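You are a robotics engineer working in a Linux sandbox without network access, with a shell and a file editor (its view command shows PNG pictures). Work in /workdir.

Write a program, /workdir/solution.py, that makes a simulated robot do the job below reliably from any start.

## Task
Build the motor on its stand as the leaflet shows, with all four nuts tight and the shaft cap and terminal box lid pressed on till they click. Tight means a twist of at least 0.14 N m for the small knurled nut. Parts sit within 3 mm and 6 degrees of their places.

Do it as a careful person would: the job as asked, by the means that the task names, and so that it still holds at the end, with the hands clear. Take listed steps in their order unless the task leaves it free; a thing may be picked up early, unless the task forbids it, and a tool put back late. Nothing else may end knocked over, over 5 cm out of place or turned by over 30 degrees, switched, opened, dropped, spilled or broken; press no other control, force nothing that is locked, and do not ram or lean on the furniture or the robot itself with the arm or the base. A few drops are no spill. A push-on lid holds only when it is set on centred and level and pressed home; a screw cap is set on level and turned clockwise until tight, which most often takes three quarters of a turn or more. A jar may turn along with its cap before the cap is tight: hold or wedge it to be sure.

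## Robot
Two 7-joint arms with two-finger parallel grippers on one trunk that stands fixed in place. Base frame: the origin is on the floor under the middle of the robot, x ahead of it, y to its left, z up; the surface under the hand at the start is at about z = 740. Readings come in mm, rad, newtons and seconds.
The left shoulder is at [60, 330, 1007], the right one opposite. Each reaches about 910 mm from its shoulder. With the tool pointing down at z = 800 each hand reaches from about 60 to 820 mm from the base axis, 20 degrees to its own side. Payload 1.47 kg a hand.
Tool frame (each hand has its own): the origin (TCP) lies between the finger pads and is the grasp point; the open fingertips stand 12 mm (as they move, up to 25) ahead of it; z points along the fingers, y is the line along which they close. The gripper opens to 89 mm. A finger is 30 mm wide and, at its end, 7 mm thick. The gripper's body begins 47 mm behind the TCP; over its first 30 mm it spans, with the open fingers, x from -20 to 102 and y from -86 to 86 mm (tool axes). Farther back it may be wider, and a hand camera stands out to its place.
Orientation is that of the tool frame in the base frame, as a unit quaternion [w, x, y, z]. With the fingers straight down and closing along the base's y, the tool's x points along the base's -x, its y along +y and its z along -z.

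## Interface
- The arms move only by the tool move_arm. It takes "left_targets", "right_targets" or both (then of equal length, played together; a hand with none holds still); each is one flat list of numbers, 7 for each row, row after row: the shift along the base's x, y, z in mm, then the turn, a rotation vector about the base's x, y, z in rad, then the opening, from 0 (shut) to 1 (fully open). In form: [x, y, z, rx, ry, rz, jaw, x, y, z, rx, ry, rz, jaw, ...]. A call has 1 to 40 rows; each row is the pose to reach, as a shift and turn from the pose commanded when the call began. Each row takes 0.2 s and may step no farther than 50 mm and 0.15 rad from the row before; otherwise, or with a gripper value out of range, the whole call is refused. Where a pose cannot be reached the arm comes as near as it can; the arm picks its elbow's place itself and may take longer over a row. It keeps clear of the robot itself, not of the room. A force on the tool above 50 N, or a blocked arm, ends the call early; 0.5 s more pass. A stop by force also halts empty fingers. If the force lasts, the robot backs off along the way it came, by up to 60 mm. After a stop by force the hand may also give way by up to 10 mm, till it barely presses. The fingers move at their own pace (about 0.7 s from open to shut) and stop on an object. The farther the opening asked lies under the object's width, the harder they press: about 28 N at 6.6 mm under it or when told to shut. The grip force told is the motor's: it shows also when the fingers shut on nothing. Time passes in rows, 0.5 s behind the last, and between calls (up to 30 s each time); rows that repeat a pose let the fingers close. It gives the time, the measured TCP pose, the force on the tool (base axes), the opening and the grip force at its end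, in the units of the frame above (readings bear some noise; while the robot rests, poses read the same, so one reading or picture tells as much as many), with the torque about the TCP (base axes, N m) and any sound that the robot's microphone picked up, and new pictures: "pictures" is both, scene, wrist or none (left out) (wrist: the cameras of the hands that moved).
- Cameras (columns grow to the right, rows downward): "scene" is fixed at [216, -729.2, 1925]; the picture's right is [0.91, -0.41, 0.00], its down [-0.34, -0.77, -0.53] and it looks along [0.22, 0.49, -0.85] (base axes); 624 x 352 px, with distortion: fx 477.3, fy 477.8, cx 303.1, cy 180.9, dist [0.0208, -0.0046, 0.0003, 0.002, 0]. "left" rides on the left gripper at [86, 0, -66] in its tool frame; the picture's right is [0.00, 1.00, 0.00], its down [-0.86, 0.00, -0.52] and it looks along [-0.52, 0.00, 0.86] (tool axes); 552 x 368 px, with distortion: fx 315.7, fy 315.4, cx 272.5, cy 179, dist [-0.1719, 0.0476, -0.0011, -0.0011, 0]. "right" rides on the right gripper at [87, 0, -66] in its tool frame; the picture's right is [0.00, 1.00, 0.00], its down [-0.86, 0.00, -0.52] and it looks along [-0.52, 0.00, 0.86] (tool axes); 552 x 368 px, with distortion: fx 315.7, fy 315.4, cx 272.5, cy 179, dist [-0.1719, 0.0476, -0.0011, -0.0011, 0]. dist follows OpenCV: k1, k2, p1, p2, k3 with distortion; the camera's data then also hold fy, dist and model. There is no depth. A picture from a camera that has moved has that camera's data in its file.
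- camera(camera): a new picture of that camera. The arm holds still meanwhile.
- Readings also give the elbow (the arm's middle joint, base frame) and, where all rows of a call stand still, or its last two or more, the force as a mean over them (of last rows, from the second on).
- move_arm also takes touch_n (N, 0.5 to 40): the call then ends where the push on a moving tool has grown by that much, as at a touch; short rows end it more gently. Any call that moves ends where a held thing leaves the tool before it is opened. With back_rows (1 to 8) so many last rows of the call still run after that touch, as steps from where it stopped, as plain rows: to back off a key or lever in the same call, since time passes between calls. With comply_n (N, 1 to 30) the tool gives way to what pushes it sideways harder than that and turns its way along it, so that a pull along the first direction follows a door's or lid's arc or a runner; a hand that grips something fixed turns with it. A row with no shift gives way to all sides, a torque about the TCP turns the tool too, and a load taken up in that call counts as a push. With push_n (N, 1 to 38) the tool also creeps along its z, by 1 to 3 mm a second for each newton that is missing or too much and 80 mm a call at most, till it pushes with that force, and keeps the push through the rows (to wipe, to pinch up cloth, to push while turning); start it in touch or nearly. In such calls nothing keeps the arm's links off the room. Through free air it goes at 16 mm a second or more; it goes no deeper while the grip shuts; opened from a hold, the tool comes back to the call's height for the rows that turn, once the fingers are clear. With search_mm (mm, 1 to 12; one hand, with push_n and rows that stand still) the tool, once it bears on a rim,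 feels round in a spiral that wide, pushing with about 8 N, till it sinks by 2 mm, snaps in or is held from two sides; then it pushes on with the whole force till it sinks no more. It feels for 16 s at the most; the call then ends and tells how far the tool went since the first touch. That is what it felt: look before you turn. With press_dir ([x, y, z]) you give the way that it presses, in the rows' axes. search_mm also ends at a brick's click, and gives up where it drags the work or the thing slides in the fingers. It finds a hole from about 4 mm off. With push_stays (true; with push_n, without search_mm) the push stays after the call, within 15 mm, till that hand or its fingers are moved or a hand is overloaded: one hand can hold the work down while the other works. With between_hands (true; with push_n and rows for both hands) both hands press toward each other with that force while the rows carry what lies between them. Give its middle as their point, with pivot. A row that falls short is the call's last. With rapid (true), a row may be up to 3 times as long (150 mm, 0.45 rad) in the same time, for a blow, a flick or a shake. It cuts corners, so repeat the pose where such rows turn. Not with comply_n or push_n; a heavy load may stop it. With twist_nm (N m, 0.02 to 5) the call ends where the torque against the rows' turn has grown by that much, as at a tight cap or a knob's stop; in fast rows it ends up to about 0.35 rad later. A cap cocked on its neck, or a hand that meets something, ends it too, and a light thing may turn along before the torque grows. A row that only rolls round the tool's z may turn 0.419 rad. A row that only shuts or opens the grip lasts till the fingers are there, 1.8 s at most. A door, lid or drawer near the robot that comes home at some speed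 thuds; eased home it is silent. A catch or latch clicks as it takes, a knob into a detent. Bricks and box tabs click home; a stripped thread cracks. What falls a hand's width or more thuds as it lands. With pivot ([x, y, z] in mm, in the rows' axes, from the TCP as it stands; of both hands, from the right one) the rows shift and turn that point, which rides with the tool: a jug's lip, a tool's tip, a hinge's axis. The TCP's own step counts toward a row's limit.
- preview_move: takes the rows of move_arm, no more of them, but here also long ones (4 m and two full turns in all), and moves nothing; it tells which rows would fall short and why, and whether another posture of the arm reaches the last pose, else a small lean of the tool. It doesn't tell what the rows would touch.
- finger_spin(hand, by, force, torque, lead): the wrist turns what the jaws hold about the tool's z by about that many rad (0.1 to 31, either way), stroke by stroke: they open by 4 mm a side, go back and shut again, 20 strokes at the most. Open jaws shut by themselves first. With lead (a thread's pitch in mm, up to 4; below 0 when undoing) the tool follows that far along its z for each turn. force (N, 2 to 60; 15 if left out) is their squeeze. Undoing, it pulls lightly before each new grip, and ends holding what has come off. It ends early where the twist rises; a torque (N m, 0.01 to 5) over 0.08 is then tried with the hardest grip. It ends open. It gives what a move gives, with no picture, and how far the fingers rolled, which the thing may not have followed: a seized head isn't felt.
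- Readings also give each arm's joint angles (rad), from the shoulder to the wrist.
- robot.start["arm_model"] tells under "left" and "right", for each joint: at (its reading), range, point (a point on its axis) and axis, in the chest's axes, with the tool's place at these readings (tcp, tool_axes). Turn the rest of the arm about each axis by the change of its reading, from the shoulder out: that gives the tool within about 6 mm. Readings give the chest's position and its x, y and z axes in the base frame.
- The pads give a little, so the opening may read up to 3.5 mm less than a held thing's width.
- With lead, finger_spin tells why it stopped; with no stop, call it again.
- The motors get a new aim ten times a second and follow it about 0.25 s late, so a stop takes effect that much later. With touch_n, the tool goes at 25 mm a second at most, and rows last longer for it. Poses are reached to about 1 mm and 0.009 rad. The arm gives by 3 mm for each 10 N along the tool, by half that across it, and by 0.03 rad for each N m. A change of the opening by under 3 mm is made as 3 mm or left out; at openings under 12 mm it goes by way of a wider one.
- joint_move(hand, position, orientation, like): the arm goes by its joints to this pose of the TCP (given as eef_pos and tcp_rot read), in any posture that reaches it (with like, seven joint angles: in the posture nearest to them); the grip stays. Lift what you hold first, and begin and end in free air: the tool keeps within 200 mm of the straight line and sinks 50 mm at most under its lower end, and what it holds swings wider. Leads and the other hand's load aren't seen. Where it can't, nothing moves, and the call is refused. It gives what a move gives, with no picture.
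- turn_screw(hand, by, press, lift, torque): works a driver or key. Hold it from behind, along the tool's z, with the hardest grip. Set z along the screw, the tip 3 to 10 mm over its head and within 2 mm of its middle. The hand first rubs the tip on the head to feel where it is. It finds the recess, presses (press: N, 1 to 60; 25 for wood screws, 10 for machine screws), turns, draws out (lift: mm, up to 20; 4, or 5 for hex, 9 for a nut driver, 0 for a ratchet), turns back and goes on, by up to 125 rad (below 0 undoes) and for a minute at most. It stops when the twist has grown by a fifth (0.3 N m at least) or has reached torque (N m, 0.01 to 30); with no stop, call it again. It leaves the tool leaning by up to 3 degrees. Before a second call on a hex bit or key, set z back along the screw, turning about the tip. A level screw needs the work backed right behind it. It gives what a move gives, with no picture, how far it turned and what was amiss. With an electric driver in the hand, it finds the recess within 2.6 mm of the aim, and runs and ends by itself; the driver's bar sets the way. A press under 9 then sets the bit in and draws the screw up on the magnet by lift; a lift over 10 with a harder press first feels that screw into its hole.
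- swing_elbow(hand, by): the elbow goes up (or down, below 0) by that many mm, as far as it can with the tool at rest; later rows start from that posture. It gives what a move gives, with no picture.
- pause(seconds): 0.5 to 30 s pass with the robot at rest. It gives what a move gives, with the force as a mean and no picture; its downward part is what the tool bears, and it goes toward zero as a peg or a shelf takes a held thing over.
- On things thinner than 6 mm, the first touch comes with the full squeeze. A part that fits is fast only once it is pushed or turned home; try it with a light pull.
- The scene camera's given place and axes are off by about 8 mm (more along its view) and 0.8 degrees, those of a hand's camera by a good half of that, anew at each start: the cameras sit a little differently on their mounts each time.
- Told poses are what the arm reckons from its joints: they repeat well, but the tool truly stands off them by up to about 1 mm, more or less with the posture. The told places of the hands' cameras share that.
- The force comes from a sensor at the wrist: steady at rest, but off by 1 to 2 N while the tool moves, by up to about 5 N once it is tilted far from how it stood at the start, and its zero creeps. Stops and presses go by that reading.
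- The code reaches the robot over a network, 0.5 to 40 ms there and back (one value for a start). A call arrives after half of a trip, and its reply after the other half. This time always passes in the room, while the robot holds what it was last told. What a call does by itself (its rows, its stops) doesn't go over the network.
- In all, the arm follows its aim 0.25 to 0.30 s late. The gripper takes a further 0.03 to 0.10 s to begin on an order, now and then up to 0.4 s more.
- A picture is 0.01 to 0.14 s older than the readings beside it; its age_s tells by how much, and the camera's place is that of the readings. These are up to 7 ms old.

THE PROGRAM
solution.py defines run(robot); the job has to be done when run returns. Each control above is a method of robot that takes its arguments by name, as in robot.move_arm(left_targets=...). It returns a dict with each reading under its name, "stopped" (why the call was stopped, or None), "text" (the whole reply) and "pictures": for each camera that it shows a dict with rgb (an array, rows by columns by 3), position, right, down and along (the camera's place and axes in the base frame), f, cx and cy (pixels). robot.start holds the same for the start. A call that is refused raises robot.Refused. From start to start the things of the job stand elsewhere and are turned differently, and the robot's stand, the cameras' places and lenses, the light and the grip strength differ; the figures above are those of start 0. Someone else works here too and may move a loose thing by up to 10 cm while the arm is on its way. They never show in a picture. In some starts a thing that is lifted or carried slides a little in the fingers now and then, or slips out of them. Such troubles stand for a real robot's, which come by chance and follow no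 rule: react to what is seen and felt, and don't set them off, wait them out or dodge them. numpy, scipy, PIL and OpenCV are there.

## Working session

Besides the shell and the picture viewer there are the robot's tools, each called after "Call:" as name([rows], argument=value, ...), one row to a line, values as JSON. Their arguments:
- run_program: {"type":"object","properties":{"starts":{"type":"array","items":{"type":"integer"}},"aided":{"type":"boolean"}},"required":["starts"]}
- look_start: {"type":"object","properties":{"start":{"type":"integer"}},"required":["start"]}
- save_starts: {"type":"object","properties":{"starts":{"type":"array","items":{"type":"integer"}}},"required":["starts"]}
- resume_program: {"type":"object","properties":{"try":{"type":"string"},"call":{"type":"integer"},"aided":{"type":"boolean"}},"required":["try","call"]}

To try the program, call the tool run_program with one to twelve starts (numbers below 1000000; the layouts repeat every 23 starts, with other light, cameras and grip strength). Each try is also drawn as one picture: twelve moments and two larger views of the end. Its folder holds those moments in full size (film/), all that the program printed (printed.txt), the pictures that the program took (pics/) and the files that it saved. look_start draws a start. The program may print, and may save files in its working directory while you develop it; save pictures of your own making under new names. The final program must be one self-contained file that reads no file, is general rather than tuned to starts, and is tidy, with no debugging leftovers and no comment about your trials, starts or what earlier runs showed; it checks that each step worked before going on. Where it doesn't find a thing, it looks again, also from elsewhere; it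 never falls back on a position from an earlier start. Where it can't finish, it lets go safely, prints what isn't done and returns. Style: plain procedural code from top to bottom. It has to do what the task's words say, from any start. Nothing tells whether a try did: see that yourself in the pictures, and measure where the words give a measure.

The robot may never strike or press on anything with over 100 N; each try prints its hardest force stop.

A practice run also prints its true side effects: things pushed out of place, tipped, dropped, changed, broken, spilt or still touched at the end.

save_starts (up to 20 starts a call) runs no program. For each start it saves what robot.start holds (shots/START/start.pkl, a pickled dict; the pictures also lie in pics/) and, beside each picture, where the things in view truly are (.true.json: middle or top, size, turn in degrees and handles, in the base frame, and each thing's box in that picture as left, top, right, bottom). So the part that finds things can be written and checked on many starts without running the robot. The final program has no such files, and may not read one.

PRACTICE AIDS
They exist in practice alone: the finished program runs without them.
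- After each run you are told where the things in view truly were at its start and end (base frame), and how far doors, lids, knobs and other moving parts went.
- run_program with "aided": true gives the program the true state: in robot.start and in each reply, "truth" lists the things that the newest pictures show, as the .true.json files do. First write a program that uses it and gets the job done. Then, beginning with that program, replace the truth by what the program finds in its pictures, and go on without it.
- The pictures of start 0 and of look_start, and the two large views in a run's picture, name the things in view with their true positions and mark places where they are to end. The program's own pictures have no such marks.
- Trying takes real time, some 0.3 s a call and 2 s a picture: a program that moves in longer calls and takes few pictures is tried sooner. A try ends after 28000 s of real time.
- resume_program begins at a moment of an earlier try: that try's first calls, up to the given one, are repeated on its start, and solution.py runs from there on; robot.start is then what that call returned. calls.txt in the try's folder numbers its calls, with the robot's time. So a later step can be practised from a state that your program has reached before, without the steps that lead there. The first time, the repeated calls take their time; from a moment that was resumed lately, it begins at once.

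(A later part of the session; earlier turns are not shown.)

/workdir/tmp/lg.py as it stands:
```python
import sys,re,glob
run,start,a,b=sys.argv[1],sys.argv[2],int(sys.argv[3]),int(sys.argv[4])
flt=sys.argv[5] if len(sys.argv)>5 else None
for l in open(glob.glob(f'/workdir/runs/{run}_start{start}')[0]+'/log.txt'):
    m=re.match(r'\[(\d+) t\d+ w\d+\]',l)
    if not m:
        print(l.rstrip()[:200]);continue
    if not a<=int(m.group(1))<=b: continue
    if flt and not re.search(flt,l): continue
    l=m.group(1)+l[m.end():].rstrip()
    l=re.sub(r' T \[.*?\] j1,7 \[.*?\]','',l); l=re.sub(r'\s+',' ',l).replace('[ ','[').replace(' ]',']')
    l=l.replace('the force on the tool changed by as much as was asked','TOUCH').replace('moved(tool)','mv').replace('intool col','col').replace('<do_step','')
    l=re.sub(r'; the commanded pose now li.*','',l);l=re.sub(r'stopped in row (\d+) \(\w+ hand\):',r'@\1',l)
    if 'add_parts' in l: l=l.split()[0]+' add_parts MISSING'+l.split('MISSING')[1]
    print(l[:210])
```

```bash
cd /workdir; python3 tmp/lg.py 021 72 70 76; python3 tmp/lg.py 021 72 292 392 | cut -c1-190
```

```text
70 L rise<draw_stand_near 4 p [615. 125.1 868.5] tip 107.0 yaw 5/0 gap 56.4 0N F [-0.1 -0.6 -0.1]
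71 fit follow_stand<draw_stand_near stand q 0.16 n 1340 mv [0.4 0.3 0.] z 0.0 lean 0.0 yaw 5.0 at [687.9 125.8] TRUE-est [12. -10.] z 0 tilt 0 yaw -3.0
71 fit follow_stand<draw_stand_near stand q 0.19 n 1285 mv [-1.2 -0.1 0.] z 0.0 lean 0.0 yaw 4.0 at [693.5 122.5] TRUE-est [6.4 -6.7] z 0 tilt 0 yaw -3.0
72 fit follow_stand<draw_stand_near stand q 0.16 n 1344 mv [0. 0.7 0.] z 0.0 lean 0.0 yaw 4.8 at [687.8 126.5] TRUE-est [12.1 -10.7] z 0 tilt 0 yaw -3.0
72 fit follow_stand<draw_stand_near stand q 0.18 n 1302 mv [-0. -0.5 -0.] z 0.0 lean 0.0 yaw 6.1 at [689. 122.3] TRUE-est [10.9 -6.5] z 0 tilt 0 yaw -3.0
72 === STEP 0 washer
72 ** plan_grasp washer [468.1 286.2 758.] -> left 17 0 True
73 L travel<approach 12 p [468. 285.7 812.1] tip 51.4 yaw 17/0 gap 60.4 0N F [0.3 -0.3 0.3]
74 identify washer q 0.74 col 1.00 mv [0.4 -1.1 -0.] z 18.0 lean 0.0 yaw 95.6 at [468.1 285.] TRUE-est [0.9 0.] z 18 tilt 0 yaw -84.0
74 ** approach
75 L grasp<bring 1 p [469. 285.6 812.2] tip 48.2 yaw 17/0 gap 38.4 0N F [0.2 -0.4 0.2]
76 L settle<grasp 2 p [468.8 284.7 794.8] tip 30.8 yaw 16/0 gap 38.4 0N F [0.3 -0.2 0.3]
292 L travel<approach 22 p [592.4 -60.1 813.4] tip 52.7 yaw 105/0 gap 60.4 0N F [0.5 -0.1 -0.5]
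293 identify nut q 0.85 col 1.00 mv [0.1 0.2 -0.] z 0.0 lean 0.0 yaw 15.1 at [591.8 -60.1] TRUE-est [0.2 -0.9] z 0 tilt 0 yaw -29.0
293 ** approach
294 L grasp<bring 1 p [592.6 -59.9 813.4] tip 48.8 yaw 105/0 gap 30.4 0N F [0.6 0. -0.5]
295 L settle<grasp 2 p [592. -60.4 795.6] tip 31.0 yaw 105/0 gap 30.4 0N F [0.5 0.4 -0.1]
296 L settle<grasp 2 p [593. -60.6 795.4] tip 30.8 yaw 105/0 gap 30.4 0N F [0.5 0.1 0.2]
297 L grasp<bring 1 p [592.5 -60. 776.7] tip 12.0 yaw 105/0 gap 30.0 0N F [0.5 -0.3 -0.1]
298 L grasp<bring 2 p [592.7 -60.2 777.2] tip 12.2 yaw 105/0 gap 20.8 28N F [1. -0.1 0.9]
299 L rise<grasp 3 p [592.8 -59.9 801.8] tip 36.8 yaw 105/0 gap 20.8 28N F [0.1 -0.3 -0.6]
299 ** grasp
300 L travel<line_up 26 p [702.4 54.5 913.1] tip 148.1 yaw 271/-0 gap 20.8 28N F [0.1 -0.1 -0.8]
301 L travel<line_up 8 p [722.9 85.1 911.2] tip 146.2 yaw 312/-0 gap 20.8 28N F [0.5 0. -0.5] left hand out of reach, approached as far as the arm can: row 7 (row 7: the arm is stretched; sh
301 !! set_in TROUBLE the left hand didn't get to where it was sent
301 ** plan_set_down [592. -28. 740.] tilt 0 yaw 300
302 L travel<set_down 15 p [593. -28.1 806.6] tip 41.6 yaw 300/-0 gap 20.8 28N F [0.2 0. -0.5]
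303 L settle<set_down 2 p [593.3 -28.2 804.] tip 39.0 yaw 300/-0 gap 20.8 28N F [0.4 0.1 -0.6]
304 L lower<set_down 10 p [592.8 -28.2 777.2] tip 12.2 yaw 300/-0 gap 20.8 27N F [0.6 0.3 0.2] @9 TOUCH
304 ** lower nut foot -0.0
305 L open_fingers<set_down 2 p [592.8 -28.2 777.2] tip 12.5 yaw 300/-0 gap 28.8 0N F [0.3 0.1 -0.1]
306 L rise<set_down 4 p [592.5 -28. 816.7] tip 52.0 yaw 300/-0 gap 28.8 0N F [0.3 0.1 -0.5]
306 ** set_down
306 ** free_hands
306 ** plan_grasp nut [592. -28. 740.] -> left 300 0 True
307 L travel<approach 2 p [593.7 -27.7 814.1] tip 53.2 yaw 300/0 gap 59.5 0N F [0.2 -0.1 -0.2]
308 identify nut q 0.91 col 1.00 mv [-0.3 -0.3 -0.] z 0.0 lean 0.0 yaw -150.3 at [591.9 -28.4] TRUE-est [0.1 0.4] z 0 tilt 0 yaw 165.0
308 ** approach
309 L grasp<bring 1 p [593.6 -28. 814.4] tip 49.8 yaw 300/0 gap 30.8 0N F [0.3 0.2 -0.4]
310 L settle<grasp 2 p [593.1 -27.9 796.5] tip 31.9 yaw 300/0 gap 30.8 0N F [0.2 0. -0.2]
311 L grasp<bring 1 p [592.8 -28. 776.6] tip 12.0 yaw 300/0 gap 30.8 0N F [0.6 -0.2 0.1]
312 L grasp<bring 2 p [592.8 -27.9 776.5] tip 11.5 yaw 300/0 gap 20.8 28N F [0.3 0. 0.]
313 L rise<grasp 3 p [592.7 -28. 801.2] tip 36.2 yaw 300/0 gap 20.8 28N F [0.3 0. -0.6]
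313 ** grasp
314 L travel<line_up 14 p [723.6 84.9 910.5] tip 145.5 yaw 312/-0 gap 20.8 28N F [0.2 0.3 0.2] left hand out of reach, approached as far as the arm can: row 13 (row 13: the arm is stretched;
314 !! set_in TROUBLE the left hand didn't get to where it was sent
314 ** plan_set_down [592. -28. 740.] tilt 0 yaw 300
315 L travel<set_down 15 p [592.9 -27. 805.5] tip 40.5 yaw 300/0 gap 20.8 28N F [0.5 -0.2 -0.4]
316 L settle<set_down 2 p [592.6 -28.3 803.1] tip 38.1 yaw 300/0 gap 20.8 28N F [0.5 -0.2 -0.3]
317 L settle<set_down 2 p [592.9 -27. 801.7] tip 36.7 yaw 300/0 gap 20.8 28N F [0.3 -0.4 -0.4]
318 L lower<set_down 10 p [593.2 -27.4 776.3] tip 11.3 yaw 300/0 gap 20.8 28N F [-0.1 -0.1 0.4] @9 TOUCH
318 ** lower nut foot -0.2
319 L open_fingers<set_down 2 p [593.2 -27.4 776.2] tip 11.5 yaw 300/0 gap 28.8 0N F [-0.1 -0.3 0.1]
320 L rise<set_down 4 p [592.7 -27.3 816.3] tip 51.6 yaw 300/0 gap 28.8 0N F [0.5 -0.2 0.2]
320 ** set_down
320 ** free_hands
320 ** plan_grasp nut [592. -28. 740.] -> left 300 0 True
321 L travel<approach 2 p [592.8 -27.5 813.7] tip 52.8 yaw 300/0 gap 59.5 0N F [0.2 -0.1 0.2]
322 identify nut q 0.88 col 1.00 mv [0.3 0.6 0.] z 0.0 lean 0.0 yaw -150.0 at [592.4 -27.4] TRUE-est [0.6 0.4] z 0 tilt 0 yaw 165.0
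322 ** approach
323 L grasp<bring 1 p [592.8 -27.5 814.1] tip 49.5 yaw 300/0 gap 30.8 0N F [0.3 0. 0.2]
324 L settle<grasp 2 p [593.8 -26.9 796.4] tip 31.8 yaw 300/0 gap 30.8 0N F [0.3 -0.1 0.1]
325 L grasp<bring 1 p [593.7 -26.8 777.4] tip 12.8 yaw 300/0 gap 30.8 0N F [0.5 -0.1 -0.1]
326 L grasp<bring 2 p [593.6 -26.8 777.3] tip 12.3 yaw 300/0 gap 20.8 28N F [0.2 0.3 -0.4]
327 L rise<grasp 3 p [594. -26.9 802.5] tip 37.5 yaw 300/0 gap 20.8 28N F [0.3 -0.2 -0.3]
327 ** grasp
328 L travel<line_up 13 p [724.3 84.3 910.1] tip 145.1 yaw 312/-0 gap 20.8 29N F [0.1 -0.6 -0.2] left hand out of reach, approached as far as the arm can: row 12 (row 12: the arm is stretche
329 fit measure_hold<line_up nut q 0.71 n 69 mv [-0.5 -0. -0.] z 132.4 lean 0.3 yaw -138.9 at [723.8 83.5] TRUE-est [0.2 0.4] z 132 tilt 0 yaw 177.0
329 fit measure_hold<line_up nut q 0.70 n 68 mv [-0. -0. -0.1] z 133.0 lean 0.4 yaw -138.9 at [723.5 83.9] TRUE-est [0.5 0.1] z 132 tilt 0 yaw 177.0
329 ** measure_hold held [-0.8 -0. 37.2] level -0.1
329 fit follow_stand<line_up stand q 0.49 n 456 mv [1.3 0.1 -0.] z 0.0 lean 0.0 yaw -2.8 at [698.3 117.] TRUE-est [1.6 -0.9] z 0 tilt 0 yaw -3.0
329 fit follow_stand<line_up stand q 0.47 n 425 mv [0.5 0.4 -0.] z 0.0 lean 0.0 yaw -3.3 at [696.2 117.5] TRUE-est [3.7 -1.4] z 0 tilt 0 yaw -3.0
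330 L settle<line_up 2 p [726.8 85.3 899.9] tip 134.9 yaw 312/-0 gap 20.8 28N F [0.2 0. -0.5]
331 L settle<line_up 2 p [726.8 85.3 900.] tip 135.0 yaw 312/-0 gap 20.8 28N F [0.2 0. -0.7] left hand out of reach, approached as far as the arm can: row 1 (row 1: the arm is stretched; sho
332 L settle<line_up 2 p [727.7 85. 901.1] tip 136.1 yaw 312/-0 gap 20.8 28N F [0.4 -0.3 -0.8]
333 L settle<line_up 2 p [727.7 85.1 900.9] tip 135.9 yaw 312/-0 gap 20.8 28N F [0.6 -0.4 -0.7] left hand out of reach, approached as far as the arm can: row 1 (row 1: the arm is stretched; 
334 L lower<feel_in 5 p [727.8 85. 894.] tip 129.0 yaw 312/-0 gap 20.8 28N F [-0.3 0.1 0.6] @4 TOUCH
334 ** lower nut foot 116.3
335 L roll<start_thread 13 p [726.6 85.9 893.9] tip 128.9 yaw 181/0 gap 20.8 28N F [-0.1 1.2 4.3] left hand out of reach, approached as far as the arm can: row 6 (row 6: the arm is stretched
336 L start_thread<set_in 8 p [724.6 85.3 895.6] tip 130.6 yaw 181/0 gap 20.8 27N F [0. -0.4 -0.6] left hand out of reach, approached as far as the arm can: row 6 (row 6: the arm is stretche
336 ** start_thread False foot 117.9
337 L rise<set_in 2 p [716.1 88.8 904.4] tip 139.4 yaw 181/0 gap 20.8 28N F [0. -0.1 -0.5]
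338 L travel<line_up 27 p [722.8 86.1 909.7] tip 144.7 yaw 312/-0 gap 20.8 28N F [0.1 -0.1 -1.1] left hand out of reach, approached as far as the arm can: row 26 (row 26: the arm is stretche
339 fit measure_hold<line_up nut q 0.72 n 69 mv [-0.1 -0. -0.] z 132.1 lean 0.2 yaw -138.7 at [722.1 85.3] TRUE-est [-0.2 0.7] z 132 tilt 0 yaw 176.0
339 fit measure_hold<line_up nut q 0.72 n 69 mv [-0. -0. -0.2] z 132.3 lean 0.2 yaw -138.7 at [722.1 85.4] TRUE-est [-0.1 0.6] z 132 tilt 0 yaw 176.0
339 ** measure_hold held [-0.9 -0.1 37.2] level -0.1
339 fit follow_stand<line_up stand q 0.49 n 499 mv [-0.7 -0.1 0.] z 0.0 lean 0.0 yaw -3.1 at [698.8 116.4] TRUE-est [1.1 -0.2] z 0 tilt 0 yaw -3.0
339 fit follow_stand<line_up stand q 0.50 n 499 mv [-0.1 -0.8 0.] z 0.0 lean 0.0 yaw -3.1 at [698.8 116.3] TRUE-est [1.1 -0.2] z 0 tilt 0 yaw -3.0
340 L settle<line_up 2 p [724.2 85.5 908.7] tip 143.7 yaw 312/-0 gap 20.8 28N F [0.4 0. -0.4] left hand out of reach, approached as far as the arm can: row 1 (row 1: the arm is stretched; sh
341 L settle<line_up 2 p [725.4 85.2 904.9] tip 139.9 yaw 312/-0 gap 20.8 28N F [0.4 -0.2 -0.9] left hand out of reach, approached as far as the arm can: row 1 (row 1: the arm is stretched; 
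342 L settle<line_up 2 p [727.9 84.6 900.5] tip 135.5 yaw 312/-0 gap 20.8 28N F [0.4 0.2 -0.1]
343 L settle<line_up 2 p [727.9 84.6 900.6] tip 135.6 yaw 312/-0 gap 20.8 28N F [0.4 0.1 -0.1] left hand out of reach, approached as far as the arm can: row 1 (row 1: the arm is stretched; s
344 L lower<feel_in 5 p [727.8 83.1 893.9] tip 128.9 yaw 312/-0 gap 20.8 28N F [0.1 -0.4 0.2] @5 TOUCH
344 ** lower nut foot 116.3
345 L rise<set_in 3 p [716.8 88.6 904.9] tip 139.9 yaw 312/-0 gap 20.8 27N F [0.4 -0.2 -0.4]
346 L travel<line_up 2 p [727.6 84. 907.] tip 142.0 yaw 312/1 gap 20.8 28N F [0.4 -0.1 -0.7]
347 fit measure_hold<line_up nut q 0.59 n 69 mv [-0.2 0. -0.] z 129.7 lean 0.8 yaw -138.7 at [727.9 82.8] TRUE-est [0.2 1.1] z 130 tilt 0 yaw 176.0
347 fit measure_hold<line_up nut q 0.59 n 68 mv [-0. 0. -0.3] z 129.9 lean 0.9 yaw -138.7 at [727.8 82.9] TRUE-est [0.3 1.] z 130 tilt 0 yaw 176.0
347 ** measure_hold held [-1.1 -0.1 37.2] level -0.1
347 fit follow_stand<line_up stand q 0.50 n 420 mv [0.1 0.8 0.] z 0.0 lean 0.0 yaw -2.9 at [699.3 117.] TRUE-est [0.6 -0.9] z 0 tilt 0 yaw -3.0
347 fit follow_stand<line_up stand q 0.51 n 427 mv [0. -0.2 -0.] z 0.0 lean 0.0 yaw -3.4 at [699.6 117.2] TRUE-est [0.3 -1.1] z 0 tilt 0 yaw -3.0
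348 L settle<line_up 2 p [727.6 84. 907.2] tip 142.2 yaw 312/1 gap 20.8 28N F [0.4 -0.3 -0.6] left hand out of reach, approached as far as the arm can: row 1 (row 1: the arm is stretched; sh
349 L settle<line_up 2 p [727.1 84. 903.6] tip 138.6 yaw 312/-0 gap 20.8 28N F [0.4 -0.3 -0.9] left hand out of reach, approached as far as the arm can: row 1 (row 1: the arm is stretched; s
350 L settle<line_up 2 p [728.7 84.6 901.1] tip 136.1 yaw 312/1 gap 20.8 27N F [0.2 -0.3 -0.4]
351 L settle<line_up 2 p [728.2 84.6 901.1] tip 136.1 yaw 312/1 gap 20.8 28N F [0.3 -0.1 -0.1] left hand out of reach, approached as far as the arm can: row 2 (row 2: the arm is stretched; s
352 L lower<feel_in 5 p [727.9 85.2 893.7] tip 128.7 yaw 312/1 gap 20.8 28N F [0.1 -0.2 0.1] @4 TOUCH
352 ** lower nut foot 116.4
353 L rise<feel_in 2 p [721.1 86.8 898.9] tip 133.9 yaw 312/1 gap 20.8 28N F [0.3 0.1 -0.1]
354 L settle<feel_in 2 p [728.8 86.4 898.] tip 133.0 yaw 312/1 gap 20.8 28N F [0.3 -0.1 -0.5]
355 L lower<feel_in 5 p [730. 86.1 893.4] tip 128.4 yaw 312/1 gap 20.4 28N F [0.5 -0.1 0.2] @4 TOUCH
355 ** lower nut foot 116.1
356 L roll<start_thread 13 p [729.4 86.9 893.7] tip 128.7 yaw 260/0 gap 20.4 28N F [0.9 0.2 3.6] left hand out of reach, approached as far as the arm can: row 3 (row 3: the arm is stretched;
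357 L start_thread<set_in 8 p [727.9 87.1 893.3] tip 128.3 yaw 260/0 gap 20.4 28N F [1.3 -0.2 2.1] left hand out of reach, approached as far as the arm can: row 4 (row 4: the arm is stretche
357 ** start_thread True foot 116.0
358 L roll<screw_down 14 p [726.8 87.3 892.4] tip 127.7 yaw 350/1 gap 29.5 0N F [0.1 0.2 0.1] left hand out of reach, approached as far as the arm can: row 6 (row 6: joint 7 at its end (1 is
359 L settle<screw_down 2 p [726.7 86.1 890.9] tip 126.2 yaw 350/0 gap 29.5 0N F [0.7 -0.2 -0.9] left hand out of reach, approached as far as the arm can: row 1 (row 1: joint 7 at its end (1
360 L settle<screw_down 2 p [727.9 85.5 890.2] tip 125.5 yaw 350/1 gap 29.5 0N F [0.5 -0.2 0.3] left hand out of reach, approached as far as the arm can: row 1 (row 1: joint 7 at its end (1 
361 L settle<screw_down 2 p [727.8 85.3 889.9] tip 125.2 yaw 350/1 gap 29.5 0N F [1.2 -0.5 1.6] left hand out of reach, approached as far as the arm can: row 1 (row 1: joint 7 at its end (1 
362 L settle<screw_down 2 p [727.8 85.2 889.8] tip 125.1 yaw 350/1 gap 29.5 0N F [1.2 -0.5 2.6] left hand out of reach, approached as far as the arm can: row 1 (row 1: joint 7 at its end (1 
363 L roll<screw_down 14 p [728. 85.1 891.9] tip 126.9 yaw 54/1 gap 16.3 0N F [0.5 0.7 1.6]
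364 L roll<screw_down 14 p [727. 84.7 888.6] tip 123.9 yaw 348/1 gap 29.5 0N F [0.5 -0.1 0.1]
365 L roll<screw_down 14 p [727.2 84.6 888.7] tip 123.7 yaw 52/1 gap 16.3 0N F [0.4 0.2 0.2]
366 L roll<screw_down 14 p [726.8 84.4 888.3] tip 123.6 yaw 348/1 gap 29.5 0N F [0.2 0.1 0.]
367 L roll<screw_down 14 p [727. 85.5 887.5] tip 122.5 yaw 52/1 gap 16.3 0N F [0.4 0.2 -0.7]
368 L roll<screw_down 14 p [727.1 85.2 887.4] tip 122.7 yaw 348/1 gap 29.5 0N F [0.2 0.1 0.1]
369 L roll<screw_down 14 p [727.2 84.6 889.8] tip 124.8 yaw 52/1 gap 16.3 0N F [0.4 -0.3 0.6]
370 L roll<screw_down 14 p [727.6 85.2 888.1] tip 123.4 yaw 348/1 gap 29.5 0N F [0.8 0.3 -0.1]
371 L roll<screw_down 14 p [727. 84.5 887.8] tip 122.8 yaw 52/1 gap 16.3 0N F [0.5 0. -0.7]
372 L roll<screw_down 14 p [727.1 85.1 887.5] tip 122.8 yaw 348/1 gap 29.5 0N F [0.3 -0.4 0.2]
373 L roll<screw_down 14 p [726.9 84.9 888.2] tip 123.2 yaw 52/1 gap 16.3 0N F [0.6 -0.1 0.2]
374 L roll<screw_down 14 p [727.1 85.1 888.7] tip 124.0 yaw 348/1 gap 29.5 0N F [1. 0.6 0.1]
375 L roll<screw_down 14 p [727.3 85.2 887.8] tip 122.8 yaw 52/1 gap 16.3 0N F [0.5 -0.1 -0.3]
376 L roll<screw_down 14 p [727.4 84.8 887.7] tip 123.0 yaw 348/1 gap 29.5 0N F [0.7 0. -0.1]
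377 L roll<screw_down 14 p [727.6 84.7 888.5] tip 123.5 yaw 52/1 gap 16.3 0N F [0.6 0.1 -0.3]
378 L roll<screw_down 14 p [727.7 86.2 888.] tip 123.3 yaw 348/1 gap 29.5 0N F [0.7 0. -0.2]
379 L roll<screw_down 14 p [727.4 84.8 887.5] tip 122.5 yaw 52/1 gap 16.3 0N F [0.1 -0.6 -0.3]
380 L roll<screw_down 14 p [727.4 84.4 888.6] tip 123.9 yaw 348/1 gap 29.5 0N F [0.5 0.3 -0.1]
381 L roll<screw_down 14 p [727.3 84.2 888.4] tip 123.4 yaw 52/1 gap 16.3 0N F [0.6 -0.1 0.3]
382 L roll<screw_down 14 p [727.7 85.5 889.1] tip 124.4 yaw 348/1 gap 29.5 0N F [0.3 -0.5 0.4]
383 L roll<screw_down 14 p [727.4 86.8 887.4] tip 122.4 yaw 52/1 gap 16.3 0N F [0.3 -0.1 -0.6]
384 L screw_down<set_in finger_spin p [727.4 86.4 888.4] tip 124.1 yaw 52/1 gap 0.0 23N F [0.7 -0.4 -0.1] fingers rolled: 0.0 | strokes: 0 | stopped: the jaws are shut, and hold nothing
385 L screw_down<set_in finger_spin p [727.4 86.4 888.4] tip 124.1 yaw 52/1 gap 0.0 23N F [0.7 -0.3 -0.1] fingers rolled: 0.0 | strokes: 0 | stopped: the jaws are shut, and hold nothing
386 L screw_down<set_in finger_spin p [727.4 86.4 888.4] tip 124.1 yaw 52/1 gap 0.0 23N F [0.7 -0.4 -0.1] fingers rolled: 0.0 | strokes: 0 | stopped: the jaws are shut, and hold nothing
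387 L open_fingers<set_in 2 p [727.2 84.9 888.3] tip 123.5 yaw 52/1 gap 7.9 0N F [0.5 -0.2 0.]
387 ** set_in
388 L travel<find_in_place 2 p [715.3 89.3 917.4] tip 152.6 yaw 52/1 gap 7.9 0N F [0.5 -0.4 -0.3]
389 fit follow_stand<find_in_place stand q 0.67 n 747 mv [1.1 -0.1 -0.] z 0.0 lean 0.0 yaw -3.2 at [698.7 116.1] TRUE-est [1.2 0.1] z 0 tilt 0 yaw -3.0
389 fit follow_stand<find_in_place stand q 0.67 n 748 mv [-0.3 -0.3 0.] z 0.0 lean 0.0 yaw -3.2 at [698.7 116.] TRUE-est [1.2 0.1] z 0 tilt 0 yaw -3.0
389 fit find_in_place<follow_up nut q 0.25 n 86 mv [0.2 -0.1 0.] z 107.5 lean 0.0 yaw -3.2 at [729. 82.] TRUE-est [12. 40.] z 108 tilt 90 yaw -116.0
389 fit find_in_place<follow_up nut q 0.24 n 77 mv [0. 0. -0.] z 110.9 lean 1.2 yaw -3.2 at [729. 82.2] TRUE-est [12.2 39.6] z 108 tilt 90 yaw -116.0
389 ** find_in_place nut None False fast False
390 L travel<look_at 9 p [641.4 70.2 1008.4] tip 256.3 yaw 10/-5 gap 88.8 0N F [0.8 -0.2 0.]
392 L travel<look_at 25 p [740.4 77.8 1021.7] tip 269.6 yaw 150/-20 gap 88.8 0N F [-0.6 0.4 0.4]
```

View /workdir/runs/021_start72/film.png

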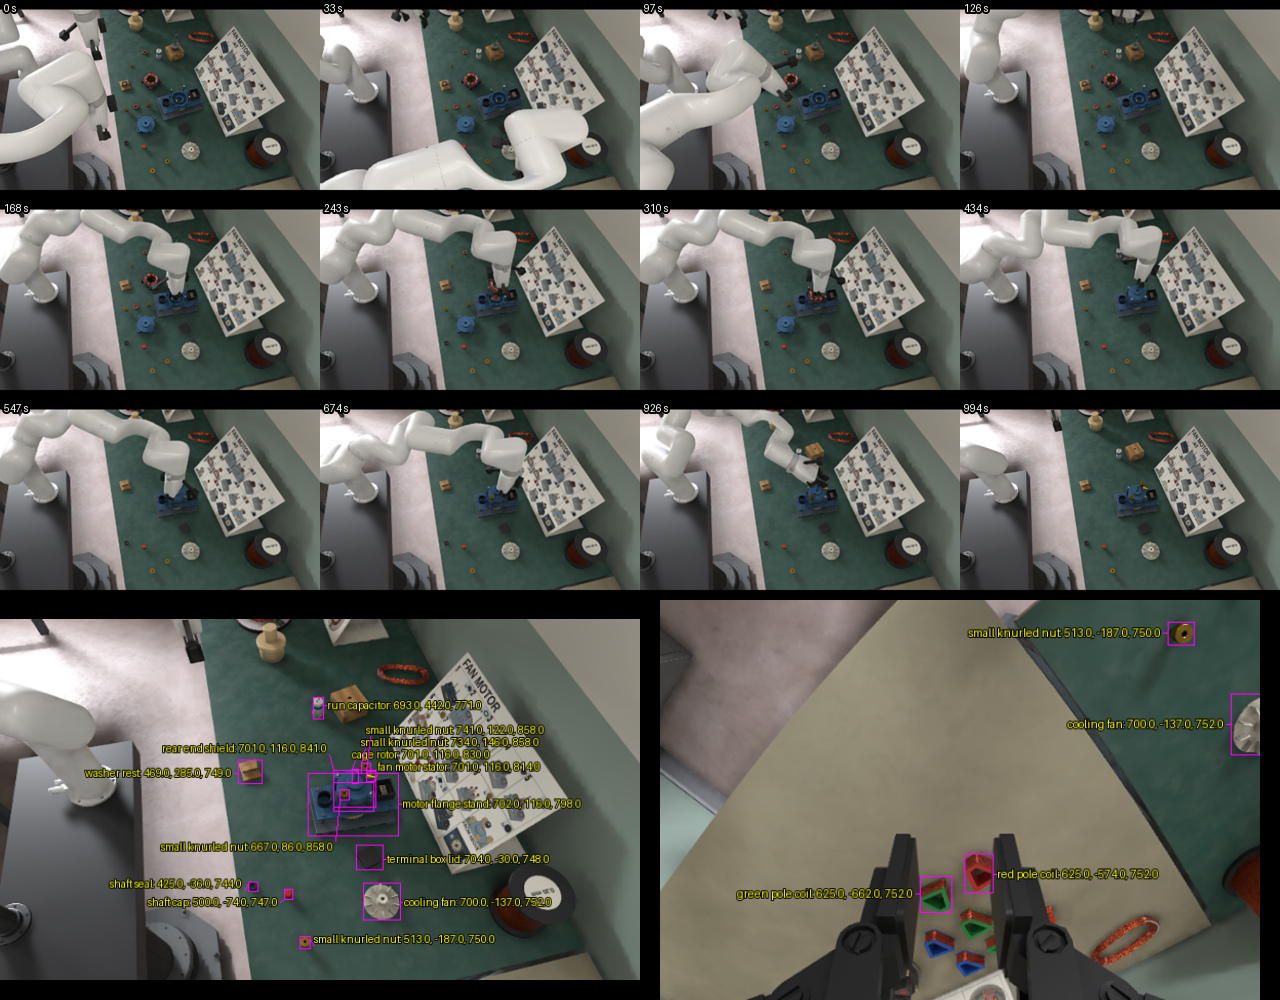

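```bash
cd /workdir; for s in 55 56 57 60 61 63 64 77; do echo "== $s"; awk '/=== STEP 12/{f=1} /=== STEP 15/{f=0} f' runs/021_start$s/log.txt | grep -E 'lower<|\*\* lower|STEP|open_fingers' | sed -E 's/ T \[.*j1,7 \[[^]]*\]//; s/the force on the tool changed by as much as was asked/TOUCH/; s/; the commanded pose now li.*//; s/ t[0-9]+ w[0-9]+//; s/ +/ /g; s/p \[[^]]*\]//; s/stopped in row//' | grep -v '\*\* lower' | cut -c1-130 | grep -v set_down; done | head -150
```

```text
== 55
[329] === STEP 12 fan
[346] R lower<feel_in 11  tip 142.7 yaw -102/-0 gap 21.3 28N F [-0.3 -0.5 6.4] 
[347] R open_fingers<set_in 2  tip 143.1 yaw -102/-0 gap 29.3 0N F [ 0.6 -0.7 0.9] 
[349] === STEP 13 cap
[362] R lower<feel_in 5  tip 155.9 yaw -102/-0 gap 17.5 28N F [ 0.7 -1.5 4.7] 
[363] R lower<press_home 3  tip 154.7 yaw -102/-0 gap 17.5 28N F [ 1.1 -0.4 -0.1] heard: snap |  3 (right hand): TOUCH
[364] R open_fingers<set_in 2  tip 154.9 yaw -102/-0 gap 25.1 0N F [ 0.9 -0.3 -0.1] 
[366] === STEP 14 lid
[380] R lower<feel_in 5  tip 77.6 yaw -267/-0 gap 46.0 28N F [ 0.9 -0.3 0.3]  5 (right hand): TOUCH
[381] R lower<press_home 3  tip 76.2 yaw -267/-0 gap 46.0 28N F [ 2. 0.5 -1.9] heard: snap |  3 (right hand): TOUCH
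[382] R open_fingers<set_in 2  tip 78.4 yaw -267/-0 gap 54.0 0N F [ 0.8 -0.4 -0.2] 
== 56
[325] === STEP 12 fan
[337] R lower<feel_in 11  tip 143.5 yaw -150/-0 gap 20.9 28N F [-0.2 -1.7 7.1] 
[338] R open_fingers<set_in 2  tip 143.8 yaw -150/-0 gap 28.8 0N F [0. 0.1 0.5] 
[340] === STEP 13 cap
[349] R open_fingers<free_hands 2  tip 96.5 yaw -165/-0 gap 11.5 0N F [-0.1 0. 0.1] 
[366] L open_fingers<free_hands 2  tip 62.1 yaw 246/14 gap 10.1 0N F [ 0.5 -0.1 0.3] 
[383] L lower<feel_in 5  tip 158.1 yaw 255/-0 gap 17.3 28N F [0. 0. 7.] 
[384] L lower<press_home 3  tip 157.0 yaw 255/-0 gap 17.3 28N F [-0.5 0.9 1.6] heard: snap |  3 (left hand): TOUCH
[385] L open_fingers<set_in 2  tip 157.1 yaw 255/-0 gap 25.6 0N F [0.9 0.3 0.3] 
[387] === STEP 14 lid
[399] R lower<feel_in 5  tip 77.5 yaw -271/-0 gap 46.1 28N F [0.1 0. 0.9]  5 (right hand): TOUCH
[400] R lower<press_home 3  tip 76.5 yaw -271/-0 gap 46.1 28N F [-0.4 0.2 -1.2] heard: snap |  3 (right hand): TOUCH
[401] R open_fingers<set_in 2  tip 78.0 yaw -271/-0 gap 54.0 0N F [-0.2 0.3 0.5] 
== 57
[319] === STEP 12 fan
[333] R lower<feel_in 11  tip 143.8 yaw -146/-0 gap 20.8 22N F [ 0.3 -0.7 4.6] 
[334] R open_fingers<set_in 2  tip 144.1 yaw -146/-0 gap 28.8 0N F [ 0.7 -0.3 0.2] 
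[336] === STEP 13 cap
[347] R lower<feel_in 5  tip 158.1 yaw -145/0 gap 17.6 22N F [ 0.3 -0.7 7.3] 
[348] R lower<press_home 3  tip 155.7 yaw -145/0 gap 17.2 21N F [ 1.2 -0.3 1.1] heard: snap |  3 (right hand): TOUCH
[349] R open_fingers<set_in 2  tip 155.7 yaw -145/0 gap 25.6 0N F [ 0.6 -0.4 0.1] 
[351] === STEP 14 lid
[364] R lower<feel_in 5  tip 77.8 yaw -281/0 gap 46.0 21N F [ 0.4 -0.5 1.3]  5 (right hand): TOUCH
[365] R lower<press_home 3  tip 76.6 yaw -281/0 gap 46.0 22N F [ 1.4 0.4 -1.8] heard: snap |  3 (right hand): TOUCH
[366] R open_fingers<set_in 2  tip 78.8 yaw -281/0 gap 54.0 0N F [ 0.6 -0.5 0.1] 
== 60
[303] === STEP 12 fan
[317] R lower<feel_in 11  tip 143.4 yaw -162/0 gap 21.2 28N F [-0.9 0. 4.8] 
[318] R open_fingers<set_in 2  tip 143.7 yaw -162/0 gap 29.2 0N F [-0.3 0. 0.2] 
[320] === STEP 13 cap
[333] R lower<feel_in 5  tip 157.2 yaw -162/0 gap 17.6 28N F [-1.1 -0.2 5.5] 
[334] R lower<press_home 3  tip 154.1 yaw -162/0 gap 17.3 27N F [-0.2 0.6 -0.2] heard: snap |  3 (right hand): TOUCH
[335] R open_fingers<set_in 2  tip 154.0 yaw -162/0 gap 25.6 0N F [-0.5 -0.1 0. ] 
[337] === STEP 14 lid
[349] L lower<feel_in 5  tip 78.6 yaw 79/-0 gap 46.1 28N F [ 0. -0.2 0.9]  5 (left hand): TOUCH
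[350] L lower<press_home 3  tip 77.3 yaw 79/-0 gap 46.1 28N F [ 0.1 -0.7 -1.2] heard: snap |  3 (left hand): TOUCH
[351] L open_fingers<set_in 2  tip 79.5 yaw 79/-0 gap 54.0 0N F [-0.3 -0.2 -0.4] 
== 61
[338] === STEP 12 fan
[353] R lower<feel_in 11  tip 144.0 yaw -146/-0 gap 20.3 28N F [-0.1 -1.2 4.2] 
[354] R open_fingers<set_in 2  tip 144.4 yaw -146/-0 gap 28.9 0N F [ 0.5 -0.4 0.1] 
[356] === STEP 13 cap
[369] R lower<feel_in 5  tip 158.2 yaw -280/0 gap 17.7 28N F [ 0. -1.3 5.6] 
[370] R lower<press_home 3  tip 156.6 yaw -280/0 gap 17.2 28N F [ 0.3 -1. 0.5] heard: snap |  3 (right hand): TOUCH
[371] R open_fingers<set_in 2  tip 156.5 yaw -280/0 gap 25.5 0N F [ 0.4 -0.5 0.1] 
[373] === STEP 14 lid
[388] L lower<feel_in 5  tip 78.5 yaw 80/10 gap 46.0 27N F [ 0.3 0.2 -0.2]  5 (left hand): TOUCH
[389] L lower<press_home 3  tip 78.5 yaw 80/10 gap 46.0 28N F [0.3 1.2 2. ]  3 (left hand): TOUCH
[390] L lower<press_home 3  tip 78.4 yaw 80/10 gap 46.0 28N F [0.7 0.2 0.4]  3 (left hand): TOUCH
[391] L lower<press_home 3  tip 78.4 yaw 80/10 gap 46.0 28N F [-7.4 7.5 19.3] 
[396] L lower<feel_in 5  tip 80.9 yaw 79/10 gap 46.0 28N F [-0.4 1. -0.6]  5 (left hand): TOUCH
[397] L lower<press_home 4  tip 78.8 yaw 79/10 gap 46.0 28N F [-0.2 1.1 0.8]  4 (left hand): TOUCH
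[398] L lower<press_home 3  tip 78.7 yaw 79/10 gap 46.0 28N F [0.5 0.4 0.3]  3 (left hand): TOUCH
[399] L lower<press_home 3  tip 78.6 yaw 79/10 gap 46.0 28N F [-8.9 7.5 19.4] 
[404] L lower<feel_in 5  tip 79.3 yaw 79/10 gap 46.0 27N F [0.1 0.7 0.4]  5 (left hand): TOUCH
[405] L lower<press_home 4  tip 79.2 yaw 79/10 gap 46.0 28N F [-0.1 0.6 0.3]  4 (left hand): TOUCH
[406] L lower<press_home 3  tip 78.8 yaw 79/10 gap 46.0 28N F [ 0.1 0.3 -0.5]  3 (left hand): TOUCH
[407] L lower<press_home 3  tip 78.5 yaw 79/10 gap 46.0 28N F [-8.1 7.8 18.6] 
[412] L lower<feel_in 5  tip 79.2 yaw 79/10 gap 46.0 28N F [0. 0.7 0.8]  5 (left hand): TOUCH
[413] L lower<press_home 3  tip 78.8 yaw 79/10 gap 46.0 27N F [ 1.1 -0.1 -0.4]  3 (left hand): TOUCH
[414] L lower<press_home 3  tip 78.5 yaw 79/10 gap 46.0 28N F [-0.3 0.2 -0.6]  3 (left hand): TOUCH
[415] L lower<press_home 3  tip 78.3 yaw 79/10 gap 46.0 28N F [-9. 7.9 19.9] 
[436] R lower<feel_in 5  tip 79.0 yaw -281/0 gap 46.0 28N F [-0.2 -0.6 1. ]  5 (right hand): TOUCH
[437] R lower<press_home 3  tip 78.0 yaw -281/0 gap 46.0 28N F [ 1.4 -0.5 -1.3] heard: snap |  3 (right hand): TOUCH
[438] R open_fingers<set_in 2  tip 80.1 yaw -281/0 gap 54.1 0N F [ 0. -1. 0.1] 
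== 63
[342] === STEP 12 fan
[354] R lower<feel_in 11  tip 143.6 yaw -136/-0 gap 21.8 25N F [-1.1 -1.1 5.2] 
[355] R open_fingers<set_in 2  tip 144.0 yaw -136/-0 gap 30.0 0N F [-0.1 -0.4 0.1] 
[357] === STEP 13 cap
[370] R lower<feel_in 5  tip 156.6 yaw -166/-0 gap 18.1 25N F [-1. -0.4 6.4] 
[371] R lower<press_home 3  tip 155.5 yaw -166/-0 gap 18.1 25N F [-5.5 -2.7 16.6] heard: snap
[372] R open_fingers<set_in 2  tip 155.8 yaw -166/-0 gap 25.9 0N F [-0.4 -0.4 0.2] 
[374] === STEP 14 lid
[403] R lower<feel_in 5  tip 78.3 yaw -271/0 gap 45.9 26N F [-0.5 -0.3 0.7]  5 (right hand): TOUCH
[404] R lower<press_home 3  tip 77.0 yaw -271/0 gap 45.9 25N F [-0.6 0. -0.9] heard: snap |  3 (right hand): TOUCH
[405] R open_fingers<set_in 2  tip 79.2 yaw -271/0 gap 54.0 0N F [-0.3 -0.5 0.2] 
== 64
[301] === STEP 12 fan
[313] R lower<feel_in 11  tip 143.9 yaw -119/-0 gap 21.6 28N F [0.3 0.2 4.3] 
[314] R open_fingers<set_in 2  tip 144.2 yaw -119/-0 gap 29.6 0N F [0.3 0.8 0.4] 
[316] === STEP 13 cap
[329] R lower<feel_in 5  tip 157.6 yaw -119/-0 gap 17.6 28N F [0. 0.3 5.2] 
[330] R lower<press_home 3  tip 156.4 yaw -119/-0 gap 17.6 28N F [-0.1 -0.1 1. ] heard: snap |  3 (right hand): TOUCH
[331] R open_fingers<set_in 2  tip 156.2 yaw -119/-0 gap 25.2 0N F [0.3 0.6 0.3] 
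[333] === STEP 14 lid
[345] R lower<feel_in 5  tip 80.4 yaw -14/-0 gap 46.0 28N F [-0.5 0. 0. ]  5 (right hand): TOUCH
[346] R lower<press_home 4  tip 77.9 yaw -14/-0 gap 46.0 28N F [-0.7 -0.2 0.9]  4 (right hand): TOUCH
[347] R lower<press_home 3  tip 76.7 yaw -14/-0 gap 46.0 28N F [-2.5 -1.1 1.5] heard: snap |  3 (right hand): TOUCH
[348] R open_fingers<set_in 2  tip 77.8 yaw -14/-0 gap 54.0 0N F [0. 0.7 0.2] 
== 77
[325] === STEP 12 fan
[338] R lower<feel_in 11  tip 143.3 yaw -173/-0 gap 21.4 24N F [ 0.6 -0.8 5.3] 
[339] R open_fingers<set_in 2  tip 143.6 yaw -173/-0 gap 29.6 0N F [ 0.1 -0.6 0. ] 
[341] === STEP 13 cap
[367] R lower<feel_in 5  tip 157.3 yaw -158/-0 gap 17.6 24N F [-1.4 -2. 5.9] 
[368] R lower<press_home 3  tip 155.6 yaw -158/-0 gap 17.6 24N F [ 0. -0.9 -0.2] heard: snap |  3 (right hand): TOUCH
[369] R open_fingers<set_in 2  tip 155.7 yaw -158/-0 gap 25.4 0N F [ 0.1 -0.5 -0.3] 
[371] === STEP 14 lid
[383] R lower<feel_in 5  tip 77.9 yaw -187/-0 gap 46.0 24N F [ 0.2 -0.7 0.7]  5 (right hand): TOUCH
[384] R lower<press_home 3  tip 76.8 yaw -187/-0 gap 46.0 24N F [ 0.1 -0.6 -0.9] heard: snap |  3 (right hand): TOUCH
[385] R open_fingers<set_in 2  tip 78.4 yaw -187/-0 gap 53.8 0N F [ 0.3 -0.7 0.3] 
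```

```bash
cd /workdir; grep -h 'start_thread<' runs/021_start*/log.txt runs/017_start*/log.txt | grep -v 'roll<' | sed -E 's/ T \[.*j1,7 \[[^]]*\]//; s/the force on the tool changed by as much as was asked/TOUCH/; s/; the commanded pose now li.*//; s/ t[0-9]+ w[0-9]+//; s/ +/ /g; s/p \[[^]]*\]//; s/stopped in row//' | awk '{t=($0 ~ /TOUCH/)?"T":"N"; c[t]++; if(t=="N") print} END{for(k in c) print k,c[k]}' | cut -c1-150
```

```text
[336] L start_thread<set_in 8  tip 130.6 yaw 181/0 gap 20.8 27N F [ 0. -0.4 -0.6] left hand out of reach, approached as far as the arm can: row 6 (row
[357] L start_thread<set_in 8  tip 128.3 yaw 260/0 gap 20.4 28N F [ 1.3 -0.2 2.1] left hand out of reach, approached as far as the arm can: row 4 (row
N 2
T 57
```

```bash
cd /workdir; grep -H 'identify' runs/01[5-9]_*/log.txt runs/02*/log.txt | grep -v 'lean 0.0' | sed -E 's/runs\///; s/\/log.txt:/ /; s/ t[0-9]+ w[0-9]+//; s/ +/ /g; s/mv \[[^]]*\]//' | cut -c1-170 | head -70
```

```text
017_start51 [275] identify nut q 0.45 col 0.61  z 21.0 lean 180.0 yaw 180.0 at [ 668.2 -251.6] TRUE-est [-0.2 -0.4] z 0 tilt 180 yaw -100.0
017_start51 [277] identify nut q 0.69 col 1.00  z 21.0 lean 180.0 yaw 180.0 at [ 668.8 -251.5] TRUE-est [-0.8 -0.5] z 0 tilt 180 yaw -100.0
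017_start51 [291] identify nut q 0.63 col 1.00  z 10.3 lean 90.0 yaw 135.3 at [ 555.3 -232.3] TRUE-est [-0.9 -0.1] z 0 tilt 90 yaw -136.0
021_start56 [356] identify cap q 0.66 col 1.00  z 9.0 lean 90.0 yaw -137.4 at [ 525.1 -136.1] TRUE-est [ 0.4 -1.9] z -2 tilt 90 yaw -48.0
021_start56 [359] identify cap q 0.57 col 1.00  z 9.0 lean 90.0 yaw -139.4 at [ 525. -137.3] TRUE-est [ 0.7 -0.8] z -2 tilt 90 yaw -48.0
021_start59 [313] identify nut q 0.02 col 0.00  z 10.3 lean 90.0 yaw -101.9 at [687.8 20.1] TRUE-est [-102.7 -45.9] z 108 tilt 0 yaw -28.0
021_start59 [317] identify nut q 0.06 col 0.00  z 10.3 lean 90.0 yaw 16.9 at [479.6 -19.2] TRUE-est [ 29.3 -12.9] z 108 tilt 0 yaw -123.0
021_start59 [319] identify nut q 0.39 col 0.58  z 58.3 lean 90.0 yaw -108.6 at [614.2 -34. ] TRUE-est [-27.8 7.9] z 108 tilt 0 yaw -28.0
021_start59 [337] identify nut q 0.06 col 0.00  z 21.0 lean 180.0 yaw 180.0 at [506.4 4.8] TRUE-est [ 12.6 -33.8] z 108 tilt 0 yaw -123.0
021_start59 [341] identify nut q 0.10 col 0.00  z 10.3 lean 90.0 yaw -95.5 at [493.5 -71.6] TRUE-est [26.5 53.1] z 108 tilt 0 yaw -123.0
021_start59 [344] identify nut q 0.37 col 0.97  z 10.3 lean 90.0 yaw 18.5 at [454.9 167.5] TRUE-est [ 62.2 -135.8] z 108 tilt 0 yaw -81.0
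021_start59 [346] identify nut q 0.52 col 0.97  z 10.3 lean 90.0 yaw 98.3 at [607. 164.8] TRUE-est [ -78.5 -140.2] z 108 tilt 0 yaw -81.0
021_start59 [349] identify nut q 0.02 col 0.00  z 10.3 lean 90.0 yaw 104.9 at [595.7 155.2] TRUE-est [ -65.9 -130.4] z 108 tilt 0 yaw -81.0
021_start59 [356] identify nut q 0.00 col 0.00  z 10.3 lean 90.0 yaw 75.0 at [438. -6.6] TRUE-est [ 78.3 -32.6] z 108 tilt 0 yaw -123.0
021_start59 [358] identify nut q 0.25 col 0.81  z 60.3 lean 90.0 yaw -78.4 at [629. 191.1] TRUE-est [-104.1 -145.8] z 108 tilt 0 yaw -81.0
021_start59 [360] identify nut q 0.57 col 0.98  z 60.3 lean 90.0 yaw -77.7 at [658.3 193. ] TRUE-est [-133.6 -147.7] z 108 tilt 0 yaw -81.0
021_start59 [363] identify nut q 0.36 col 0.88  z 60.3 lean 90.0 yaw 99.1 at [668.3 171.2] TRUE-est [-139.6 -146.5] z 108 tilt 0 yaw -81.0
021_start59 [366] identify nut q 0.14 col 0.41  z 60.3 lean 90.0 yaw -172.1 at [684.7 191.2] TRUE-est [-147.3 -154.8] z 108 tilt 0 yaw -81.0
021_start59 [372] identify nut q 0.56 col 0.96  z 60.3 lean 90.0 yaw -78.2 at [659.3 194.7] TRUE-est [-134.4 -149.4] z 108 tilt 0 yaw -81.0
021_start59 [375] identify nut q 0.34 col 0.83  z 60.3 lean 90.0 yaw 100.0 at [668.9 171.9] TRUE-est [-140. -147.2] z 108 tilt 0 yaw -81.0
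021_start59 [378] identify nut q 0.13 col 0.42  z 60.3 lean 90.0 yaw -170.1 at [684.3 192. ] TRUE-est [-146.9 -155.2] z 108 tilt 0 yaw -81.0
021_start59 [384] identify nut q 0.56 col 0.97  z 60.3 lean 90.0 yaw -79.4 at [660. 194.2] TRUE-est [-134.9 -148.9] z 108 tilt 0 yaw -81.0
021_start59 [387] identify nut q 0.35 col 0.75  z 60.3 lean 90.0 yaw 101.8 at [669.4 172. ] TRUE-est [-140.3 -147.2] z 108 tilt 0 yaw -81.0
021_start59 [391] identify nut q 0.15 col 0.48  z 60.3 lean 90.0 yaw -171.3 at [684.3 191.7] TRUE-est [-146.9 -155.1] z 108 tilt 0 yaw -81.0
021_start59 [397] identify nut q 0.56 col 0.98  z 60.3 lean 90.0 yaw -76.5 at [658.7 194.6] TRUE-est [-134.2 -149.4] z 108 tilt 0 yaw -81.0
021_start59 [401] identify nut q 0.16 col 0.99  z 60.3 lean 90.0 yaw -79.8 at [665.6 182.2] TRUE-est [-140.5 -136.8] z 108 tilt 0 yaw -81.0
021_start59 [407] identify nut q 0.57 col 0.97  z 60.3 lean 90.0 yaw -79.0 at [658.9 194.8] TRUE-est [-133.9 -149.5] z 108 tilt 0 yaw -81.0
021_start59 [410] identify nut q 0.29 col 0.78  z 60.3 lean 90.0 yaw 100.0 at [668.3 175.3] TRUE-est [-139.5 -150.7] z 108 tilt 0 yaw -81.0
021_start59 [413] identify nut q 0.09 col 0.26  z 60.3 lean 90.0 yaw 101.5 at [668.7 169.8] TRUE-est [-139.6 -145.1] z 108 tilt 0 yaw -81.0
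021_start59 [419] identify nut q 0.57 col 0.95  z 60.3 lean 90.0 yaw -77.6 at [658.8 194.2] TRUE-est [-134. -149.] z 108 tilt 0 yaw -81.0
021_start59 [422] identify nut q 0.30 col 0.88  z 60.3 lean 90.0 yaw -80.5 at [664.8 196.1] TRUE-est [-139.5 -150.7] z 108 tilt 0 yaw -81.0
021_start59 [424] identify nut q 0.35 col 0.83  z 60.3 lean 90.0 yaw 98.5 at [668.4 171.8] TRUE-est [-139.8 -147.2] z 108 tilt 0 yaw -81.0
021_start59 [427] identify nut q 0.15 col 0.43  z 60.3 lean 90.0 yaw -171.2 at [685. 191.8] TRUE-est [-147.6 -155.2] z 108 tilt 0 yaw -81.0
021_start59 [433] identify nut q 0.56 col 0.99  z 60.3 lean 90.0 yaw -77.6 at [658.9 194.2] TRUE-est [-134.1 -148.9] z 108 tilt 0 yaw -81.0
021_start59 [436] identify nut q 0.28 col 0.86  z 60.3 lean 90.0 yaw -79.6 at [665. 196.4] TRUE-est [-139.9 -151. ] z 108 tilt 0 yaw -81.0
021_start72 [395] identify nut q 0.12 col 0.00  z 10.3 lean 90.0 yaw -136.6 at [714.8 174.7] TRUE-est [ 26.8 -21.5] z 108 tilt 0 yaw -108.0
021_start72 [397] identify nut q 0.53 col 0.73  z 119.3 lean 90.0 yaw 155.1 at [749.3 118.2] TRUE-est [ 1.3 -0.6] z 108 tilt 90 yaw -116.0
021_start72 [400] identify nut q 0.58 col 1.00  z 119.3 lean 90.0 yaw 153.8 at [749.2 118.5] TRUE-est [ 1.2 -1.1] z 108 tilt 90 yaw -116.0
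021_start72 [415] identify nut q 0.61 col 1.00  z 119.3 lean 90.0 yaw 153.1 at [749.2 118.8] TRUE-est [ 1.1 -1.5] z 108 tilt 90 yaw -116.0
021_start72 [429] identify nut q 0.66 col 1.00  z 119.3 lean 90.0 yaw 152.9 at [749.1 118.9] TRUE-est [ 1.3 -1.6] z 108 tilt 90 yaw -116.0
021_start72 [443] identify nut q 0.62 col 1.00  z 119.3 lean 90.0 yaw 153.0 at [749.3 118.6] TRUE-est [ 1. -1.3] z 108 tilt 90 yaw -116.0
021_start72 [457] identify nut q 0.65 col 1.00  z 119.3 lean 90.0 yaw 152.6 at [750.1 119.4] TRUE-est [ 0.3 -2.3] z 108 tilt 90 yaw -116.0
021_start72 [472] identify nut q 0.67 col 1.00  z 119.3 lean 90.0 yaw 152.4 at [749.2 119.6] TRUE-est [ 1.1 -2.4] z 108 tilt 90 yaw -116.0
021_start72 [484] identify nut q 0.62 col 1.00  z 119.3 lean 90.0 yaw 152.4 at [749.6 118.8] TRUE-est [ 0.7 -1.7] z 108 tilt 90 yaw -116.0
```

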